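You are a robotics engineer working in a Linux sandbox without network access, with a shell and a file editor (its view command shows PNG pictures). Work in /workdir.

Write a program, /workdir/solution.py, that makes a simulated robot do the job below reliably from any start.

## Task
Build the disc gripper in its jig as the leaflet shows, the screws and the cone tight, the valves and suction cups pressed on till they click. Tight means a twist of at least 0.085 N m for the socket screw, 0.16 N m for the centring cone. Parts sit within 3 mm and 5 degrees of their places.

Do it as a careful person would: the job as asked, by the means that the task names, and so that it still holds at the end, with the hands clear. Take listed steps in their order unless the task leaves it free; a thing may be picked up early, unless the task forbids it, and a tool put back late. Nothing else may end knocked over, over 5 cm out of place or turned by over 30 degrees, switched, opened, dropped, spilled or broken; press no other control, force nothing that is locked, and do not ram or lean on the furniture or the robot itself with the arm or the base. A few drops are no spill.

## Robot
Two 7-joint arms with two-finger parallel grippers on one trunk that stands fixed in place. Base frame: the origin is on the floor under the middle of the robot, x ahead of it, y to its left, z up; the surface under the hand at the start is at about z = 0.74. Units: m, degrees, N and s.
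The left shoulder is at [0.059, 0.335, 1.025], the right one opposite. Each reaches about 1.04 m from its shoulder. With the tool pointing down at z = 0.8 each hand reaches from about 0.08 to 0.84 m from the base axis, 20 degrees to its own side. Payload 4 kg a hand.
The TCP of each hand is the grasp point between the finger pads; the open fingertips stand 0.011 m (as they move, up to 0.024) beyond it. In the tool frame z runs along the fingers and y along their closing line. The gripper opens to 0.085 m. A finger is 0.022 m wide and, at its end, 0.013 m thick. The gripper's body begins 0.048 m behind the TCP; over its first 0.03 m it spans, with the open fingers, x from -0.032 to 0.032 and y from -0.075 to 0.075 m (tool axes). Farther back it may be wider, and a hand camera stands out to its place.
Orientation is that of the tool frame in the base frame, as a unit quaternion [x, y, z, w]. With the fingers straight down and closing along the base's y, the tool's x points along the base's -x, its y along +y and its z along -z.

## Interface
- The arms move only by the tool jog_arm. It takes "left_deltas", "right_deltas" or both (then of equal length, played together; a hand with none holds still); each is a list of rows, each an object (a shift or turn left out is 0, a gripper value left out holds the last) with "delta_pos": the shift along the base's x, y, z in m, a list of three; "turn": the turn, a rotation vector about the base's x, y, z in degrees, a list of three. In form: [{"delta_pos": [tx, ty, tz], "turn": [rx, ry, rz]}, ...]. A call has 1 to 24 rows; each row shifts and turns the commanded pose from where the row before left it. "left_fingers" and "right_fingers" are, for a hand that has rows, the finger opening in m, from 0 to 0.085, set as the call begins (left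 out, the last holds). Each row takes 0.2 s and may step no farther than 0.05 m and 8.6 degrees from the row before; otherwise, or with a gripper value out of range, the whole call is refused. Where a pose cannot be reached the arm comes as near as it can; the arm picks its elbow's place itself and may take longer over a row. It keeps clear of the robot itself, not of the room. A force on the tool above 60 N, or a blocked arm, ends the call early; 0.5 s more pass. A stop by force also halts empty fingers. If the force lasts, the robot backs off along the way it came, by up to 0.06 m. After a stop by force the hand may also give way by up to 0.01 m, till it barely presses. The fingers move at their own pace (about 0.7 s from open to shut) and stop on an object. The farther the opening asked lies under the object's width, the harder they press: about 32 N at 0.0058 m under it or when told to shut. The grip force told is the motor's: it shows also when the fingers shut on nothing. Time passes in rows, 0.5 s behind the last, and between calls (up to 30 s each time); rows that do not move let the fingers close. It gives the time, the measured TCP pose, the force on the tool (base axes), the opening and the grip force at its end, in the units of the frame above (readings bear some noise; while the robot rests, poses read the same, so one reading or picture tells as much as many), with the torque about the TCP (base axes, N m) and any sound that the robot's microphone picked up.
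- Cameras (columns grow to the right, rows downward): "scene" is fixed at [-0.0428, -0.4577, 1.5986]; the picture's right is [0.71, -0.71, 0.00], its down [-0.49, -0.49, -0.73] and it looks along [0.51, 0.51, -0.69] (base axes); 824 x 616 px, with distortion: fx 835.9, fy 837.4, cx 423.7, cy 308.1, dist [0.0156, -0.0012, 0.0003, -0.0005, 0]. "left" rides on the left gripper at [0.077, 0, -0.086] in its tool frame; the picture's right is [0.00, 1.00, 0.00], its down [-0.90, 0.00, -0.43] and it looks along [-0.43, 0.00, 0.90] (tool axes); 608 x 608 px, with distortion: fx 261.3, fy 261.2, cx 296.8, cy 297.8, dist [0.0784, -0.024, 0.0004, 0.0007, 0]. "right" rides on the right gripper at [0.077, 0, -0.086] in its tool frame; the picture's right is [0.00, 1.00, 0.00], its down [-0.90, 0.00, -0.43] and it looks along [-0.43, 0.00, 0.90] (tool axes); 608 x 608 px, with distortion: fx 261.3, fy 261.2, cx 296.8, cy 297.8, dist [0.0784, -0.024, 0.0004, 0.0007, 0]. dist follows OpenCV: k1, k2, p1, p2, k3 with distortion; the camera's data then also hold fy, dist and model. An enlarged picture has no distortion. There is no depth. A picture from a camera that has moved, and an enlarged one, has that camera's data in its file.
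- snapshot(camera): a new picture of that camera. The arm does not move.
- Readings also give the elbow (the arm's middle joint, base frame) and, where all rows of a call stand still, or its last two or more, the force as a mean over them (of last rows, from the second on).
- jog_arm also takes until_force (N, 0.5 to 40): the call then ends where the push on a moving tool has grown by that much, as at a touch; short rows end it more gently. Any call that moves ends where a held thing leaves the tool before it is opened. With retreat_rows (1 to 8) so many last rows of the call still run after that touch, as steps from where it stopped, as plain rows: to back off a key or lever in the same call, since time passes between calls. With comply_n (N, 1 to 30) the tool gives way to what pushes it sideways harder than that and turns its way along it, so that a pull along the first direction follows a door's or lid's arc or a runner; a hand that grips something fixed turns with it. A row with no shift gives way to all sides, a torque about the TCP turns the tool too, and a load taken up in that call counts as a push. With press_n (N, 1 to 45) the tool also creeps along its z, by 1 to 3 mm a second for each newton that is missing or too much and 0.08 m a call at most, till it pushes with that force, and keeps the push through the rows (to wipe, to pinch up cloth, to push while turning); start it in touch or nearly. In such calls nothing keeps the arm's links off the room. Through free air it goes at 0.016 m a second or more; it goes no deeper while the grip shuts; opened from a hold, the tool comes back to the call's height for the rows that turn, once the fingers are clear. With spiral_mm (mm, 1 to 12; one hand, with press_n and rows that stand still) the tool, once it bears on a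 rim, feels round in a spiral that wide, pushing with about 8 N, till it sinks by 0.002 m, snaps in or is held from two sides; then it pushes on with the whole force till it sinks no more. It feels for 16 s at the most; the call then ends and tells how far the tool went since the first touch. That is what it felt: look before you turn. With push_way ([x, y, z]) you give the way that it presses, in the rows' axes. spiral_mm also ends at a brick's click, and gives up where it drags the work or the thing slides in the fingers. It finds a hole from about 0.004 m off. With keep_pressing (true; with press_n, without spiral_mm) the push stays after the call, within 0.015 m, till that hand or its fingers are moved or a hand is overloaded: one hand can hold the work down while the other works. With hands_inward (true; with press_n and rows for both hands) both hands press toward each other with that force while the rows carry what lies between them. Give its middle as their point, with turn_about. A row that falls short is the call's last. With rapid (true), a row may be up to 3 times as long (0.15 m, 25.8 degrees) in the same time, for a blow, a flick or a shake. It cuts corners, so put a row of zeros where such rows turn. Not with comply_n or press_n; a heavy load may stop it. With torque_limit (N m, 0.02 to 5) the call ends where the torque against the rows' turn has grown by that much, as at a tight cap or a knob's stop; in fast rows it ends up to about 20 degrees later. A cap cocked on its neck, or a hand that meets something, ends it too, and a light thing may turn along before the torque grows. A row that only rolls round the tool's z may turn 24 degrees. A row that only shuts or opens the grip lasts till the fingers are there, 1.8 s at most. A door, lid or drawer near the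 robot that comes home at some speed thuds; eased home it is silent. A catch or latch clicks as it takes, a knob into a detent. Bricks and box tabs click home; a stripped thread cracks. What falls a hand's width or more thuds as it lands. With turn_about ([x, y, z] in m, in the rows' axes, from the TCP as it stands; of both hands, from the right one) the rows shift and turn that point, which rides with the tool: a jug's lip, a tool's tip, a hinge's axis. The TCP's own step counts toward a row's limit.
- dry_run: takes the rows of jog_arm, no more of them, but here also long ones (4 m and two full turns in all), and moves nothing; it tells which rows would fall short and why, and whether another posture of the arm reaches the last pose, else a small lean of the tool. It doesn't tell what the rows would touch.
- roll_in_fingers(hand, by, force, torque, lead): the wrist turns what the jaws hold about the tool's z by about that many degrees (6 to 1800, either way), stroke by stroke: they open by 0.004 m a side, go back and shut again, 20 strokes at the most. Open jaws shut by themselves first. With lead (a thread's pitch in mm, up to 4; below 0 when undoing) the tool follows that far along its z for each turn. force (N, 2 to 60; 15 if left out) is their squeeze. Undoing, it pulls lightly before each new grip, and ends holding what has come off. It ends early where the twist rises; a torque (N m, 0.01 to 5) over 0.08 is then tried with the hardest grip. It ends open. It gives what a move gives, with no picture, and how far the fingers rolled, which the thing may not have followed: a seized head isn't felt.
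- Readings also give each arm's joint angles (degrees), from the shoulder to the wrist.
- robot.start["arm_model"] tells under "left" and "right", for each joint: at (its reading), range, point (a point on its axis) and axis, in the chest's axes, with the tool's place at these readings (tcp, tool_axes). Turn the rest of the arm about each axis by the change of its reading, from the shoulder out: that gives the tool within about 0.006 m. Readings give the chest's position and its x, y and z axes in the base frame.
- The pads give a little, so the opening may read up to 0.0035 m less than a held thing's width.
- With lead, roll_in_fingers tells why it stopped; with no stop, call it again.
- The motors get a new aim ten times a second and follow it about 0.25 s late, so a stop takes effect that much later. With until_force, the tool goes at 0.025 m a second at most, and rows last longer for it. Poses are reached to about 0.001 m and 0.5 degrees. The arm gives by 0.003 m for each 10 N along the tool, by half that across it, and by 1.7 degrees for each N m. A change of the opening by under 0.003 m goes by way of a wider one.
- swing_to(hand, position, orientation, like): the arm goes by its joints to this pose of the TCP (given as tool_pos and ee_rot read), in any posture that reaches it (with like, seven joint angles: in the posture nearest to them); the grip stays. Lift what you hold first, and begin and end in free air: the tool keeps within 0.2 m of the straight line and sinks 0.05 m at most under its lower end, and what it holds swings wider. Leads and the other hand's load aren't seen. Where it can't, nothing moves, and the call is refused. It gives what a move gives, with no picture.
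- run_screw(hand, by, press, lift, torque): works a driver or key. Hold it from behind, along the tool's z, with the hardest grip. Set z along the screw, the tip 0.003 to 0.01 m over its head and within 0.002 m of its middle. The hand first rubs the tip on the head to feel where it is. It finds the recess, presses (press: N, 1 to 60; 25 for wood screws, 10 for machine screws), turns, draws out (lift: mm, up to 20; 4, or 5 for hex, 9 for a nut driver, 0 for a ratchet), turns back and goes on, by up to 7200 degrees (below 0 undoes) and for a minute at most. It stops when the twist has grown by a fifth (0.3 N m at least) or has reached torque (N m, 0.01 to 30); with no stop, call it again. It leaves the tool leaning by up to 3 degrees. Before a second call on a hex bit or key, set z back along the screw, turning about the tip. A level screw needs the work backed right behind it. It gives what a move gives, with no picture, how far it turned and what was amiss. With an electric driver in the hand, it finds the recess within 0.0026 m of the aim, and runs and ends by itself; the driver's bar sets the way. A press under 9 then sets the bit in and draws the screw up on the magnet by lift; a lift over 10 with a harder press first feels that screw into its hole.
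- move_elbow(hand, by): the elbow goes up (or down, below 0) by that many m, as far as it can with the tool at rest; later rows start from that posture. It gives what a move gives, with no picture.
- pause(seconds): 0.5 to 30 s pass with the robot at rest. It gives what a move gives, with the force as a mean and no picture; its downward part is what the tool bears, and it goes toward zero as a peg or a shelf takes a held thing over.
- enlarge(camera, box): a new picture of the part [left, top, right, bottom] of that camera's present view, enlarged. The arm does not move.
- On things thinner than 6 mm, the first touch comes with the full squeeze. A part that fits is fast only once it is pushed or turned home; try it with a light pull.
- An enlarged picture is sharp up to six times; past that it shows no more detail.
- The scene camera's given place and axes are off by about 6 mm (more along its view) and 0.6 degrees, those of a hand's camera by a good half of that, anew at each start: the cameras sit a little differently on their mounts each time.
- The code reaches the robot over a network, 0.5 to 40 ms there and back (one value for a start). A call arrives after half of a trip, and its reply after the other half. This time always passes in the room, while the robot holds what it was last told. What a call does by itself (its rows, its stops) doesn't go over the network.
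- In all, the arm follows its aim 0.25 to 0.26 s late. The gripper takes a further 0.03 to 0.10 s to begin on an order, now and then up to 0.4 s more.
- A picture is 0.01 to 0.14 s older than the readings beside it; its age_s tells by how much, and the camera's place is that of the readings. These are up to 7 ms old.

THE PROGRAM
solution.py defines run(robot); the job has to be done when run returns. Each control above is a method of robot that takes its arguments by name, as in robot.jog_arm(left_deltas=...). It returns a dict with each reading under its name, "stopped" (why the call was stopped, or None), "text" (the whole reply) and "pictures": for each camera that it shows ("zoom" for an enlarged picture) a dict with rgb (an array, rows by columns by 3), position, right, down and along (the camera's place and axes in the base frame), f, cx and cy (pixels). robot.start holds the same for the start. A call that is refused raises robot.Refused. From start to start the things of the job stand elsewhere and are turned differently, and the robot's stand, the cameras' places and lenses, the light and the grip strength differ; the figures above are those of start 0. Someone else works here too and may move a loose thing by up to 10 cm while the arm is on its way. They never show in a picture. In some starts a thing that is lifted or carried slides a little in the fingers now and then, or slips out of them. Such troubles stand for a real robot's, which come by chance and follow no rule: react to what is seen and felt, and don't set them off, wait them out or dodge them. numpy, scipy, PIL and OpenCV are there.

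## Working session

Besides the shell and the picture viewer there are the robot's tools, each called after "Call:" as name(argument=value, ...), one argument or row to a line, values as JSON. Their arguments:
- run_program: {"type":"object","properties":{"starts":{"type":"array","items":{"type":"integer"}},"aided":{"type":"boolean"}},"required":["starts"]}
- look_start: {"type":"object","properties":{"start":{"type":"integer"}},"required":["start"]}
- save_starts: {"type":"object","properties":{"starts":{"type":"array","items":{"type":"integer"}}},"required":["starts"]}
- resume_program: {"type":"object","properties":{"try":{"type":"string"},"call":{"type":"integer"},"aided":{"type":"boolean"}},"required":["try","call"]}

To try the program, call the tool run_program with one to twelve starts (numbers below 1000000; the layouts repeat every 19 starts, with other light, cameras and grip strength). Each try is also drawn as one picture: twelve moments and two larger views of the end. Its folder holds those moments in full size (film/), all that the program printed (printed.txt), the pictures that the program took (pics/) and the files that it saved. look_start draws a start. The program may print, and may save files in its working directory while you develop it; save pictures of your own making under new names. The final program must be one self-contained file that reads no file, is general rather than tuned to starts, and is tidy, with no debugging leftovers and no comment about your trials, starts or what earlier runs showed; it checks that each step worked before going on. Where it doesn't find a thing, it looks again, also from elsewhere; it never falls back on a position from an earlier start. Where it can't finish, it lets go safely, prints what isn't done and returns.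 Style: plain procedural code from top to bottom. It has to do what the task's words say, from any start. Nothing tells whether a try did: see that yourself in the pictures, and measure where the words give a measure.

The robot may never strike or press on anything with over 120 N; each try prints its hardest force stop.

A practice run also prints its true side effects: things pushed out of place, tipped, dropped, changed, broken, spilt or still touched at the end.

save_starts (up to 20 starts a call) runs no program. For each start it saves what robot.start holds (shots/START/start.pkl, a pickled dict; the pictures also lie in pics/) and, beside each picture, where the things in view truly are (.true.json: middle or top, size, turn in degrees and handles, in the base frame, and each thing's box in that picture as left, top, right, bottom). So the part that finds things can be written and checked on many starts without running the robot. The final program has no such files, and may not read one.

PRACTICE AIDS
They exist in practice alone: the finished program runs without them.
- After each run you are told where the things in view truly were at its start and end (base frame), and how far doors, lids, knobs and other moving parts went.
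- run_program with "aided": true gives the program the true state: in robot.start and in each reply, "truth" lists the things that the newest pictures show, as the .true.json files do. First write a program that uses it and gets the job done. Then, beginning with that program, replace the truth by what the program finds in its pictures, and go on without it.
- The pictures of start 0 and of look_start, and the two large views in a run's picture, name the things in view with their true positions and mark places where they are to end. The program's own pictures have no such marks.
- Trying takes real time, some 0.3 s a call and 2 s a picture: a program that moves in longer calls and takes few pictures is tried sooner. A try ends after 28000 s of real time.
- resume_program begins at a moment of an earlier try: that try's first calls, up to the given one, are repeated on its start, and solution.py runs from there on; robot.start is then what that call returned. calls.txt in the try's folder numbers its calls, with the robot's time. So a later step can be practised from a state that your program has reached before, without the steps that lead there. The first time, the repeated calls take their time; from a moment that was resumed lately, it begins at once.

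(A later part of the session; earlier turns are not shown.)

```bash
cd /workdir && ls && cat mk.sh && wc -l p_*.py d_log.py
```

```text
ba.py
build.py
d_log.py
d_truth.py
devlib.py
dv.py
e0.py
e1.py
e2.py
e3.py
e4.py
ed.py
gs.py
kl.py
lib.py
lint.py
mk.sh
ml.py
mont.py
old_job.py
p_arm.py
p_draw.py
p_fit.py
p_head.py
p_job.py
p_parts.py
p_plan.py
p_scan.py
pics
rep.py
runs
shots
solution.py
st.py
start0
sv.py
t1.py
t10.py
t2.py
t3.py
t4.py
t5.py
t6.py
t7.py
t8.py
t9.py
tr.sh
vt.py
x_key.py
x_slide.py
x_state.py
x_survey.py
#!/bin/bash
# mk.sh [extra files] : dev build ; mk.sh final : final build
F="p_head.py p_draw.py p_parts.py p_fit.py p_arm.py p_plan.py p_scan.py p_job.py"
if [ "$1" = final ]; then cat $F > solution.py; else cat $F d_log.py "$@" > solution.py; fi
if [ "$1" = final ]; then python3 lint.py f; else python3 lint.py; fi
  194 p_arm.py
   60 p_draw.py
  192 p_fit.py
   77 p_head.py
  564 p_job.py
   56 p_parts.py
  129 p_plan.py
  195 p_scan.py
   96 d_log.py
 1563 total
```

```bash
cd /workdir && cat p_head.py p_draw.py p_parts.py
```

```text
"""Builds the disc gripper in its jig with two arms and their hand cameras.

Lengths are in metres and angles in degrees, except in the part drawings, which are in millimetres.
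A pose is a 4 x 4 matrix in the base frame.
"""
from dataclasses import dataclass
from itertools import product
from types import SimpleNamespace

import cv2
import numpy as np
from scipy import ndimage
from scipy.optimize import least_squares
from scipy.spatial.transform import Rotation

MM = 0.001
UP = np.array([0.0, 0.0, 1.0])


# ---------------------------------------------------------------- poses

def pose_of(position=(0, 0, 0), turn=None):
    pose = np.eye(4)
    pose[:3, 3] = position
    if turn is not None:
        pose[:3, :3] = turn
    return pose


def rotation(vector):
    return Rotation.from_rotvec(np.asarray(vector, float), degrees=True).as_matrix()


def rotation_vector(turn):
    return Rotation.from_matrix(turn).as_rotvec(degrees=True)


def upright(position, yaw=0.0):
    return pose_of(position, rotation([0, 0, yaw]))


def shifted(pose, shift):
    return pose_of(pose[:3, 3] + shift, pose[:3, :3])


def nudged(pose, change):
    """The pose shifted by change[:3] and turned about its own origin by change[3:]."""
    return pose_of(pose[:3, 3] + change[:3], rotation(change[3:]) @ pose[:3, :3])


def difference(pose, origin):
    return np.r_[pose[:3, 3] - origin[:3, 3], rotation_vector(pose[:3, :3] @ origin[:3, :3].T)]


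def transform(pose, points):
    return np.asarray(points, float) @ pose[:3, :3].T + pose[:3, 3]


def inverse(pose):
    return pose_of(-pose[:3, :3].T @ pose[:3, 3], pose[:3, :3].T)


def unit(vectors):
    return vectors / (np.linalg.norm(vectors, axis=-1, keepdims=True) + 1e-12)


def wrap(angle, period=360.0):
    return (angle + period / 2) % period - period / 2


def yaw_of(pose):
    return np.degrees(np.arctan2(-pose[0, 1], pose[1, 1]))


def lean_of(pose):
    return np.degrees(np.arccos(np.clip(pose[2, 2], -1, 1)))


# ---------------------------------------------------------------- drawings of the parts (mm)

def stencil(polygon):
    """A raster of the polygon's inside, for quick tests of what a solid hides."""
    polygon = np.asarray(polygon, float)
    cell = max(0.1, np.ptp(polygon, axis=0).max() / 600)
    low = polygon.min(0) - 3 * cell
    width, height = (np.ptp(polygon, axis=0) / cell).astype(int) + 7
    mask = np.zeros((height, width), np.uint8)
    cv2.fillPoly(mask, [np.round((polygon - low) / cell).astype(np.int32)], 1)
    return cv2.erode(mask, np.ones((5, 5), np.uint8)) > 0, low, cell


def lathe(profile, at=(0, 0), rings=None):
    """A turned solid from (radius, z) points, bottom up; rings lists the points that show as edges."""
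    profile = np.array(profile, float)
    section = np.vstack([profile, profile[::-1] * [-1, 1]])
    return {"profile": profile, "at": np.array(at, float), "stencil": stencil(section),
            "rings": profile if rings is None else profile[list(rings)]}


def prism(corners, bottom, top, edges="top bottom sides"):
    return {"corners": np.array(corners, float), "bottom": bottom, "top": top, "edges": edges,
            "stencil": stencil(corners)}


def oblong(size_x, size_y, at=(0, 0)):
    return np.array([(1, 1), (-1, 1), (-1, -1), (1, -1)]) * [size_x / 2, size_y / 2] + at


def hole(radius, z, at=(0, 0)):
    return {"rings": np.array([(radius, z)], float), "at": np.array(at, float)}


def pocket(corners, z):
    return {"corners": np.array(corners, float), "bottom": z, "top": z, "edges": "top"}


def spokes(radius, first=0, count=4):
    angles = np.radians(first + np.arange(count) * 360 / count)
    return radius * np.stack([np.cos(angles), np.sin(angles)], 1)


def peg(radius, bottom, top, at, chamfer=1.0):
    return lathe([(radius, bottom), (radius, top - chamfer), (radius - chamfer, top)], at, rings=[2])



def strokes(*ends, pieces=1):
    """Straight edges, each of which counts at least as many times as it has pieces."""
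    marks = [np.linspace(a, b, pieces + 1) for a, b in ends]
    return {"lines": [line for points in marks for line in zip(points, points[1:])]}


def rounded_box(size, middle, radius):
    """A box with rounded edges, of which only the outline shows."""
    signs = np.array([(x, y, z) for x in (-1, 1) for y in (-1, 1) for z in (-1, 1)])
    bulges = radius * unit(np.array([(x, y, z) for x in (0, 1) for y in (0, 1) for z in (0, 1)][1:], float))
    return {"hull": (signs[:, None] * (np.array(size) / 2 - radius + bulges)).reshape(-1, 3) + middle}


JIG = [pocket(oblong(25.1, 37.1), 41), prism(oblong(56.2, 68.3), 26, 41, "top"),
       prism(oblong(78.3, 98.2), 0, 26, "top"), prism(oblong(23.3, 145.9), 0, 7.2, "top"),
       hole(4.4, 10.1, (0, 62)), hole(4.4, 10.1, (0, -62))]
RACK = [lathe([(11.9, 33), (11.9, 60.3)], rings=[1]), hole(4.7, 60.3), prism(oblong(40, 159, (0, 44.5)), 0, 33, "top"),
        prism(oblong(23.2, 202, (0, 44.5)), 0, 6, "top"), hole(4.6, 9, (0, -46.8)), hole(4.6, 9, (0, 135.8)),
        hole(3.25, 33, (0, 64.5)), hole(3.25, 33, (0, 104.5))]
HANDLE = rounded_box((16, 69.4, 20.4), (0, 0, 107), 5.5)
KEY = [HANDLE, prism(oblong(15, 68), 98, 116, ""), lathe([(2.6, 0.6), (2.6, 97)], rings=[0])]
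TIP_CORNERS = np.c_[spokes(2.85, -90, 6)[:4], np.full(4, -0.15)]
KEY_TIP = [strokes(*zip(TIP_CORNERS, TIP_CORNERS[1:]), pieces=16), strokes(*zip(TIP_CORNERS, TIP_CORNERS - [0, 0, 6]))]
BLOCK = ([lathe([(28.05, 17.8), (28.05, 38)]), prism(oblong(36, 24), 0, 16, "")]
         + [peg(3, 38, 50.4, at, 1.07) for at in spokes(19.05, 90, 2)]
         + [hole(2.93, 38, at) for at in spokes(19.05, 0, 2)])
PLATE_OUTLINE = [rotation([0, 0, 45 + 90 * quarter])[:2, :2] @ corner for quarter in range(4)
                 for corner in [(24.05, -24.05), (32, -11.05), (74, -11.05), (81.8, -7.8), (85, 0), (81.8, 7.8),
                                (74, 11.05), (32, 11.05)]]
NIPPLES, POSTS = spokes(45, 45), spokes(74, 45)
PLATE = ([prism(PLATE_OUTLINE, 0, 8, "top"), peg(3.45, 8, 21.8, (0, 0), 0.5)] + [hole(3.27, 8, at) for at in spokes(19)]
         + [peg(2.93, 8, 17.5, at, 0.7) for at in NIPPLES] + [peg(3.95, 8, 38.4, at) for at in POSTS])
SCREW = [lathe([(3.05, 0), (3.05, 15.86), (4.88, 15.86), (4.88, 21.5), (4.63, 21.9)], rings=[2, 4]), hole(3.28, 21.9)]
SCREW_HEAD = [lathe([(4.88, 15.86), (4.88, 21.5), (4.63, 21.9)], rings=[1, 2]), hole(3.28, 21.9)]
HEXAGON = [strokes(*zip(*(np.c_[spokes(2.95, first, 6), np.full(6, 21.4)] for first in (0, 60))), pieces=4)]
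CONE = [lathe([(11, 0), (11, 17.8), (18.78, 17.8), (18.78, 30), (18.16, 31.1), (5.47, 48.55)], rings=[2, 4, 5])]
VALVE = [lathe([(7, 1), (7, 10.85), (7.53, 11.15), (7.53, 23.2), (6.76, 24.4)], rings=[0, 2, 4])]
SPRING = [lathe([(6.6, 1.5), (6.6, 21.35)]), hole(5.12, 21.65)]
CUP = [lathe([(8, 0), (8, 9.5), (12.53, 12.5), (8.3, 16.3), (13, 21.95), (12.7, 22.4), (5.2, 16.25)], rings=[0, 2, 4]),
       hole(4.2, 16.55)]


def kind_of(name, drawing, tint, count, repeat=0, match=0.6, **lengths):
    """What the program knows of one kind of thing.

    repeat: the turn after which it looks the same (0 if round).
    match: the share of its edges that a picture must show for it to count as seen.
    width: across the grip. hold: the TCP's height over its foot.
    gap: how high over its seat it is lined up. back: how far the hand steps back there to see past it.
    entry: if it bears higher than this over its seat, it has missed the opening.
    """
    lengths = {name: length * MM for name, length in {"back": 0, **lengths}.items()}
    return SimpleNamespace(name=name, drawing=drawing, tint=tint, count=count, repeat=repeat, match=match, **lengths)


KINDS = {kind.name: kind for kind in [
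    kind_of("jig", JIG, "grey", 1, 180, 0.5, radius=75, height=40),
    kind_of("rack", RACK, "grey", 1, 360, 0.5, radius=60, height=60),
    kind_of("key", KEY, "yellow", 1, 360, 0.3, radius=36, height=117, width=16, hold=101, gap=55, entry=20),
    kind_of("block", BLOCK, "blue", 1, 180, radius=28, height=50, width=56, hold=41, gap=24, back=35, entry=8),
    kind_of("plate", PLATE, "grey", 1, 90, 0.5, radius=85, height=38, width=68, hold=19.5, gap=20, back=40, entry=6),
    kind_of("screw", SCREW, "grey", 2, 0, 0.35, radius=5, height=22, width=10, hold=35.5, gap=18, back=50, entry=4.5),
    kind_of("cone", CONE, "grey", 1, 0, 0.5, radius=19, height=48, width=37, hold=36, gap=22, back=50, entry=9),
    kind_of("valve", VALVE, "red", 4, 0, 0.5, radius=7.5, height=24, width=14.8, hold=29, gap=17, back=55, entry=6),
    kind_of("spring", SPRING, "grey", 4, 0, 0.33, radius=7, height=22, width=13.7, hold=28, gap=37, back=50, entry=8),
    kind_of("cup", CUP, "orange", 4, 0, 0.5, radius=13, height=22, width=25, hold=29, gap=18, back=50, entry=6)]}
IN_RACK = [("key", upright([0, 0, 0.025])), ("screw", upright([0, 0.0645, 0.024])), ("screw", upright([0, 0.1045, 0.024]))]
```

```bash
cd /workdir && cat p_fit.py p_arm.py
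```

```text
# ---------------------------------------------------------------- fitting a drawing to a picture

def hidden_by(drawing, points, eye):
    """Which points (mm, in the drawing's frame) its solids hide from the eye."""
    steps = np.r_[np.arange(0.6, 14, 0.6), np.arange(14, 60, 1.5), np.arange(60, 280, 5)]
    probes = points[:, None] + unit(eye - points)[:, None] * steps[:, None]
    hidden = np.zeros(len(points), bool)
    for shape in drawing:
        if "stencil" not in shape:
            continue
        if "profile" in shape:
            flat = np.stack([np.linalg.norm(probes[..., :2] - shape["at"], axis=-1), probes[..., 2]], -1)
            level = True
        else:
            flat = probes[..., :2]
            level = (probes[..., 2] > shape["bottom"] + 0.15) & (probes[..., 2] < shape["top"] - 0.15)
        mask, low, cell = shape["stencil"]
        index = np.clip(np.round((flat - low) / cell).astype(int), 0, np.array(mask.shape[::-1]) - 1)
        hidden |= (mask[index[..., 1], index[..., 0]] & level).any(1)
    return hidden


def edges_of(drawing, eye, spacing):
    """Points and directions (mm) along the drawing's creases and along its outlines as seen from the eye."""
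    points, ways, lines = [], [], []
    for shape in drawing:
        lines += shape.get("lines", [])
        for radius, z in shape.get("rings", []):
            around = spokes(1.0, 3, max(16, int(2 * np.pi * radius / spacing)))
            points.append(np.c_[shape["at"] + radius * around, np.full(len(around), z)])
            ways.append(np.c_[-around[:, 1], around[:, 0], np.zeros(len(around))])
        if "profile" in shape:
            toward = eye[:2] - shape["at"]
            for (r0, z0), (r1, z1) in zip(shape["profile"][:-1], shape["profile"][1:]):
                if z1 - z0 < 1.5:
                    continue
                grazing = (r0 + (r1 - r0) / (z1 - z0) * (eye[2] - z0)) / (np.linalg.norm(toward) + 1e-9)
                for side in (-1, 1) if abs(grazing) < 1 else ():
                    angle = np.arctan2(toward[1], toward[0]) + side * np.arccos(grazing)
                    out = np.array([np.cos(angle), np.sin(angle)])
                    lines.append((np.r_[shape["at"] + r0 * out, z0], np.r_[shape["at"] + r1 * out, z1]))
        if "hull" in shape:
            rays = unit(shape["hull"] - eye)
            flat = rays @ np.linalg.svd(rays.mean(0, keepdims=True))[2].T
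            rim = shape["hull"][cv2.convexHull(np.float32(flat[:, 1:] / flat[:, :1]), returnPoints=False).ravel()]
            lines += zip(rim, np.roll(rim, 1, 0))
        if "corners" in shape:
            for a, b in zip(shape["corners"], np.roll(shape["corners"], 1, 0)):
                for level in ("top", "bottom"):
                    if level in shape["edges"]:
                        lines.append((np.r_[a, shape[level]], np.r_[b, shape[level]]))
                if "sides" in shape["edges"]:
                    lines.append((np.r_[a, shape["bottom"]], np.r_[a, shape["top"]]))
    for a, b in lines:
        count = max(1, int(np.linalg.norm(b - a) / spacing))
        points.append(a + np.outer((np.arange(count) + 0.5) / count, b - a))
        ways.append(np.tile(unit(b - a), (count, 1)))
    return np.vstack(points), np.vstack(ways)


def project(view, points):
    local = transform(inverse(view["pose"]), points)
    return view["f"] * local[..., :2] / np.maximum(local[..., 2:], 1e-3) + view["centre"]


def ray_to_height(view, pixels, z):
    flat = (np.asarray(pixels, float) - view["centre"]) / view["f"]
    rays = np.concatenate([flat, np.ones_like(flat[..., :1])], -1) @ view["pose"][:3, :3].T
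    return view["pose"][:3, 3] + rays * (z - view["pose"][2, 3]) / np.minimum(rays[..., 2:], -1e-3)


def in_picture(view, pixels, border=3):
    return ((pixels > border) & (pixels < np.array(view["rgb"].shape[1::-1]) - 1 - border)).all(-1)


def seen_edges(view, drawing, pose, others, spacing):
    """The drawing's edge points and directions (m, own frame) that should show in the view."""
    eye = view["pose"][:3, 3]
    local_eye = transform(inverse(pose), eye) / MM
    points, ways = edges_of(drawing, local_eye, spacing)
    placed = transform(pose, points * MM)
    keep = in_picture(view, project(view, placed))
    keep[keep] = ~hidden_by(drawing, points[keep], local_eye)
    for other, other_pose in others:
        back = inverse(other_pose)
        keep[keep] = ~hidden_by(other, transform(back, placed[keep]) / MM, transform(back, eye) / MM)
    return points[keep] * MM, ways[keep]


def pixels_and_normals(view, pose, points, ways):
    pixels = project(view, transform(pose, points))
    along = unit(project(view, transform(pose, points + 0.1 * MM * ways)) - pixels)
    return pixels, np.stack([-along[:, 1], along[:, 0]], 1)


def slopes_of(rgb, blur):
    """Colour gradients across and down the picture, relative to the brightness nearby."""
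    smooth = cv2.GaussianBlur(rgb.astype(np.float32), (0, 0), blur)
    level = cv2.GaussianBlur(smooth.mean(2), (0, 0), 8 * blur)[..., None] + 20
    return [cv2.Sobel(smooth, cv2.CV_32F, *order) * (blur / 8) / level for order in ((1, 0), (0, 1))]


def edge_maps(view, shrink):
    """For twelve directions, how much each place of the shrunk picture looks like an edge across it."""
    small = cv2.resize(view["rgb"], None, fx=1 / shrink, fy=1 / shrink, interpolation=cv2.INTER_AREA)
    across, down = slopes_of(small, 0.9)
    strengths = [np.linalg.norm(across * np.cos(a) + down * np.sin(a), axis=2) for a in np.arange(12) * np.pi / 12]
    strengths = np.array([s / (s + 0.04) for s in strengths])
    return strengths - np.roll(strengths, 6, 0)


def search(view, drawing, poses, reach, others=(), level=True):
    """The best match among the poses, each slid by up to reach (level, or square to the view)."""
    sketch = seen_edges(view, drawing, poses[0], (), 3.0)[0]
    if not len(sketch):
        return poses[0]
    middle = transform(poses[0], sketch.mean(0))
    depth = transform(inverse(view["pose"]), middle)[2]
    per_mm = view["f"] * MM / depth
    shrink = max(1, int(round(per_mm * 0.4)))
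    span = int(reach / MM * per_mm / shrink) + 1
    maps = np.pad(edge_maps(view, shrink), ((0, 0), (span, span), (span, span)))
    best = (-np.inf, poses[0], np.zeros(2))
    for pose in poses:
        points, ways = seen_edges(view, drawing, pose, others, min(4.0 * shrink / per_mm, len(sketch) / 100))
        pixels, normals = pixels_and_normals(view, pose, points, ways)
        bins = np.round(np.arctan2(normals[:, 1], normals[:, 0]) / np.pi * 12).astype(int) % 12
        votes = np.zeros((2 * span + 1, 2 * span + 1), np.float32)
        for direction, (u, v) in zip(bins, ((pixels + 0.5) / shrink).astype(int)):
            window = maps[direction, v:v + 2 * span + 1, u:u + 2 * span + 1]
            if window.shape == votes.shape:
                votes += window
        votes /= len(points) + 10
        if votes.max() > best[0]:
            v, u = np.unravel_index(votes.argmax(), votes.shape)
            best = (votes.max(), pose, np.array([u - span, v - span], float) * shrink)
    _, pose, slide = best
    if level:
        return shifted(pose, ray_to_height(view, project(view, middle) + slide, middle[2]) - middle)
    return shifted(pose, view["pose"][:3, :2] @ slide * depth / view["f"])


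def refine(view, drawing, pose, spread, others=(), prior=None):
    """Draws the pose onto the picture's edges. spread is how far its six values may lie from the prior.

    Gives the pose and the share of the expected edges that were found in place.
    """
    if "slopes" not in view:
        view["slopes"] = slopes_of(view["rgb"], 1.2)
    prior = pose if prior is None else prior
    spread = np.asarray(spread, float)
    per_mm = view["f"] * MM / np.linalg.norm(pose[:3, 3] - view["pose"][:3, 3])
    share = 0.0
    for stage, width in enumerate((max(4.0, 0.9 * per_mm), max(3.0, 0.55 * per_mm), 3.0, 2.5, 2.5)):
        if stage in (0, 2):
            points, ways = seen_edges(view, drawing, pose, others, max(0.4, 4.0 / per_mm))
        if len(points) < 12:
            return pose, 0.0
        pixels, normals = pixels_and_normals(view, pose, points, ways)
        offsets = np.arange(-int(2 * width), int(2 * width) + 1) * 0.75
        line = (pixels[:, None] + normals[:, None] * offsets[:, None]).astype(np.float32)
        across, down = (cv2.remap(s, line[..., 0], line[..., 1], cv2.INTER_LINEAR) for s in view["slopes"])
        nu, nv = normals[:, 0, None, None], normals[:, 1, None, None]
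        strength = np.linalg.norm(across * nu + down * nv, axis=2)
        askew = np.linalg.norm(down * nu - across * nv, axis=2)
        inner = strength[:, 1:-1]
        peaks = (inner >= strength[:, :-2]) & (inner > strength[:, 2:]) & (inner > 1.5 * askew[:, 1:-1])
        worth = peaks * inner / (inner + 0.03)
        pick = np.argmax(worth * np.exp(-0.5 * (offsets[1:-1] / width) ** 2), 1)
        rows = np.arange(len(points))
        before, at, after = strength[rows, pick], strength[rows, pick + 1], strength[rows, pick + 2]
        found = offsets[pick + 1] + 0.375 * np.clip((after - before) / (2 * at - before - after + 1e-9), -1, 1)
        worth = worth[rows, pick]
        steps = np.diag([1e-5] * 3 + [0.01] * 3)
        moves = np.stack([((project(view, transform(nudged(pose, s), points)) - pixels) * normals).sum(1) / s.sum()
                          for s in steps], 1) * spread
        start, change = difference(pose, prior) / spread, np.zeros(6)
        for _ in range(6):
            weights = 0.3 * worth / (1 + ((found - moves @ change) / (0.3 * width)) ** 2) ** 2
            normal = moves.T @ (moves * weights[:, None]) + np.eye(6)
            change = np.linalg.solve(normal, moves.T @ (weights * found) - start)
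        pose = nudged(pose, change * spread)
        share = np.mean((worth > 0.2) & (np.abs(found - moves @ change) < max(1.3, 0.2 * per_mm)))
    return pose, share



def refine_from_round(view, drawing, pose, step, spread, others=()):
    """The best of the fits that begin at the pose and a step to each side of it, for things with close edges."""
    starts = [pose @ pose_of([x * step, y * step, 0]) for x, y in product((0, -1, 1), repeat=2)]
    return max((refine(view, drawing, start, spread, others) for start in starts), key=lambda fit: fit[1])


# ---------------------------------------------------------------- moving the arms

TABLE = 0.74
DOWN = rotation([0, 180, 0])
CAMERA_MOUNT = pose_of([0.0766, 0, -0.0866], rotation([0, -25.5, 0]) @ rotation([0, 0, 90]))
LENS = np.array([[261.3, 0, 296.8], [0, 261.2, 297.8], [0, 0, 1]])
DISTORTION = np.array([0.0784, -0.024, 0.0004, 0.0007, 0])
READING_NOISE = 0.7 * MM
WRIST_TO_TCP = 0.3095
ARM_LENGTH = 0.724
HOVER = 0.045
LEANS = (0, 12, -12, 24, -24)
GIVE = 0.00055
KEY_LENGTH = 0.107
RECESS = 0.0043
LEAD = 0.001
SCREW_TORQUE = 0.16
CONE_TORQUE = 0.25


class Trouble(Exception):
    """A step did not go as planned, and may be tried again."""


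class GiveUp(Exception):
    """The job cannot be finished."""


def lost(job, part, what):
    """Strikes the part off the list of known things, so that it is looked for again. Gives the trouble to raise."""
    job.things.remove(part)
    job.last_seen = part.pose[:3, 3]
    return Trouble(f"the {part.kind.name} {what}")


def tool_pose(position, yaw, lean=(0, 0, 0)):
    return pose_of(position, rotation(lean) @ rotation([0, 0, yaw]) @ DOWN)


def tool_lean(pose):
    return unit(np.cross(-UP, pose[:3, 2])) * (180 - lean_of(pose))


def bearing(hand, position):
    return np.degrees(np.arctan2(position[1] - hand.shoulder[1], position[0] - hand.shoulder[0]))


def wrist_roll(hand, pose):
    """How far the tool is turned from the middle of the wrist's travel."""
    yaw = yaw_of(pose_of(turn=rotation(-tool_lean(pose)) @ pose[:3, :3]))
    return wrap(yaw - bearing(hand, pose[:3, 3] - WRIST_TO_TCP * pose[:3, 2]) - 160 * hand.sign)


def tool_yaw(hand, pose):
    """The tool's yaw, counted on through the wrist's travel."""
    return wrist_roll(hand, pose) + bearing(hand, pose[:3, 3] - WRIST_TO_TCP * pose[:3, 2]) + 160 * hand.sign


def stretch(hand, pose):
    return np.linalg.norm(pose[:3, 3] - WRIST_TO_TCP * pose[:3, 2] - hand.shoulder)


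def read_pose(reply, side):
    return pose_of(reply[side + "_tool_pos"], Rotation.from_quat(reply[side + "_ee_rot"]).as_matrix())


def new_hand(reply, side):
    sign = 1 if side == "left" else -1
    return SimpleNamespace(side=side, sign=sign, shoulder=np.array([0.06, 0.33 * sign, 1.025]), mount=CAMERA_MOUNT,
                           pose=read_pose(reply, side), doubt=READING_NOISE, pictured=False,
                           opening=reply[side + "_opening"], part=None, grip=None)


def blend_in(hand, measured):
    """Weighs a noisy reading against where the hand was sent."""
    change = difference(measured, hand.pose)
    if np.linalg.norm(change[:3]) > 4.5 * MM or np.linalg.norm(change[3:]) > 0.8:
        hand.doubt = 0.01
    if hand.doubt > READING_NOISE:
        gain = hand.doubt ** 2 / (hand.doubt ** 2 + READING_NOISE ** 2)
        hand.pose = nudged(hand.pose, gain * change)
        hand.doubt *= np.sqrt(1 - gain)


def command(job, hand, control, doubt=0.01, /, **arguments):
    """Runs one of the robot's controls and takes in the hand's readings."""
    try:
        job.reply = getattr(job.robot, control)(**arguments)
    except job.robot.Refused as refusal:
        hand.pose = read_pose(job.reply, hand.side)
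        raise Trouble(f"the robot refused a move: {refusal}")
    reading = read_pose(job.reply, hand.side)
    if job.reply["stopped"] and "until_force" in arguments:
        hand.pose = shifted(hand.pose, UP * (reading[2, 3] - hand.pose[2, 3]))
    hand.doubt = np.hypot(hand.doubt, doubt)
    blend_in(hand, reading)
    hand.opening, hand.pictured = job.reply[hand.side + "_opening"], False
    if hand.part and hand.opening < hand.part.kind.width - 0.005:
        part, hand.part = hand.part, None
        part.pose = hand.pose @ hand.grip
        raise lost(job, part, "has slipped from the fingers")
    return job.reply


def poses_between(hand, start, end, shares):
    yaws = tool_yaw(hand, start), tool_yaw(hand, end)
    if np.linalg.norm(difference(end, start)[3:]) < 20 and abs(wrist_roll(hand, start)) > 170:
        yaws = yaws[0], yaws[0] + wrap(yaws[1] - yaws[0])
    return [tool_pose((1 - s) * start[:3, 3] + s * end[:3, 3], (1 - s) * yaws[0] + s * yaws[1],
                      (1 - s) * tool_lean(start) + s * tool_lean(end)) for s in shares]


def rows_through(hand, corners, step):
    """Rows that lead through the poses, easing in and out of each leg."""
    poses = [hand.pose]
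    for end in corners:
        sketch = poses_between(hand, poses[-1], end, np.linspace(0, 1, 5))
        legs = np.array([difference(b, a) for a, b in zip(sketch, sketch[1:])])
        size = 4 * max(np.linalg.norm(legs[:, :3], axis=1).max() / step, np.linalg.norm(legs[:, 3:], axis=1).max() / 8)
        count = int(np.ceil(size))
        paces = np.r_[0.5, np.ones(count - 1), 0.5] if count > 2 else np.ones(count)
        poses += poses_between(hand, poses[-1], end, np.cumsum(paces) / max(paces.sum(), 1))
    return [difference(b, a) for a, b in zip(poses, poses[1:])]


def move(job, hand, *corners, step=0.035, fingers=None, rest=1, **options):
    """Moves through the poses in straight lines. Tells whether a touch that it felt for has stopped it."""
    changes = rows_through(hand, corners, step) + [np.zeros(6)] * rest
    if fingers is not None:
        options[hand.side + "_fingers"] = float(fingers)
    for first in range(0, len(changes), 24):
        batch = changes[first:first + 24]
        for change in batch:
            hand.pose = nudged(hand.pose, change)
        way = sum(0.004 * np.linalg.norm(c[:3]) + 1e-5 * np.linalg.norm(c[3:]) for c in batch)
        options[hand.side + "_deltas"] = [{"delta_pos": c[:3].tolist(), "turn": c[3:].tolist()} for c in batch]
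        if command(job, hand, "jog_arm", 0.01 if "press_n" in options else way + 0.1 * MM, **options)["stopped"]:
            if not options.keys() & {"until_force", "press_n", "torque_limit"}:
                raise Trouble(f"the {hand.side} arm was stopped: {job.reply['stopped']}")
            return True
    return False


def set_fingers(job, hand, opening):
    move(job, hand, fingers=opening, rest=5)
    return hand.opening


# ---------------------------------------------------------------- looking with a hand's camera

def enlarged(job, hand, box):
    picture = job.robot.enlarge(camera=hand.side, box=[int(round(v)) for v in box])["pictures"]["zoom"]
    if not hand.pictured:
        axes = np.array([picture[name] for name in ("right", "down", "along")]).T
        blend_in(hand, pose_of(picture["position"], Rotation.from_matrix(axes).as_matrix()) @ inverse(CAMERA_MOUNT))
        hand.pictured = True
    return {"rgb": np.asarray(picture["rgb"]), "f": picture["f"], "centre": np.array([picture["cx"], picture["cy"]]),
            "pose": hand.pose @ hand.mount}


def view_of(job, hand, point, radius):
    """An enlarged picture of what lies within the radius of the point."""
    local = transform(inverse(hand.pose @ hand.mount), point)
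    pixel = cv2.projectPoints(local[None], np.zeros(3), np.zeros(3), LENS, DISTORTION)[0].ravel()
    half = np.clip(LENS[0, 0] * radius / local[2], 50, 300)
    u, v = np.clip(pixel, half, 608 - half)
    return enlarged(job, hand, (u - half, v - half, u + half, v + half))


def pad_edges(opening):
    """The sharp edges of both finger pads, in the tool frame (mm)."""
    ends = []
    for side in (-1, 1):
        face, joint, back = (side * (opening / 2 + depth) for depth in (0.08, 1.66, 6.72))
        ends += [((11, y, -12.7), (11, y, 18)) for y in (face, joint, back)]
        ends += [((11, face, -13.7), (11, back, -13.7)), ((10, face, -13.7), (-10, face, -13.7)),
                 ((-11, face, -13.7), (-11, joint + side, -13.7)), ((-11, face, -12.7), (-11, face, 18)),
                 ((10, face + side / 2, 21.96), (10, back - side / 2, 21.96))]
    return [strokes(*ends)]


def calibrate(job, hand):
    """Finds how the camera really sits on the hand, from a picture of the hand's own pads."""
    set_fingers(job, hand, 0.03)
    view = view_of(job, hand, transform(hand.pose, [0, 0, 0.003]), 0.029)
    view["pose"] = CAMERA_MOUNT
    pads = pad_edges(30.26)
    depths = [pose_of(CAMERA_MOUNT[:3, 2] * depth * MM) for depth in range(-9, 10)]
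    seen, share = refine(view, pads, search(view, pads, depths, 0.009, level=False), [0.003] * 3 + [0.5] * 3)
    if share > 0.8:
        hand.mount = pose_of(turn=rotation([0, -0.12, 0])) @ inverse(seen) @ CAMERA_MOUNT
    return share > 0.8
```

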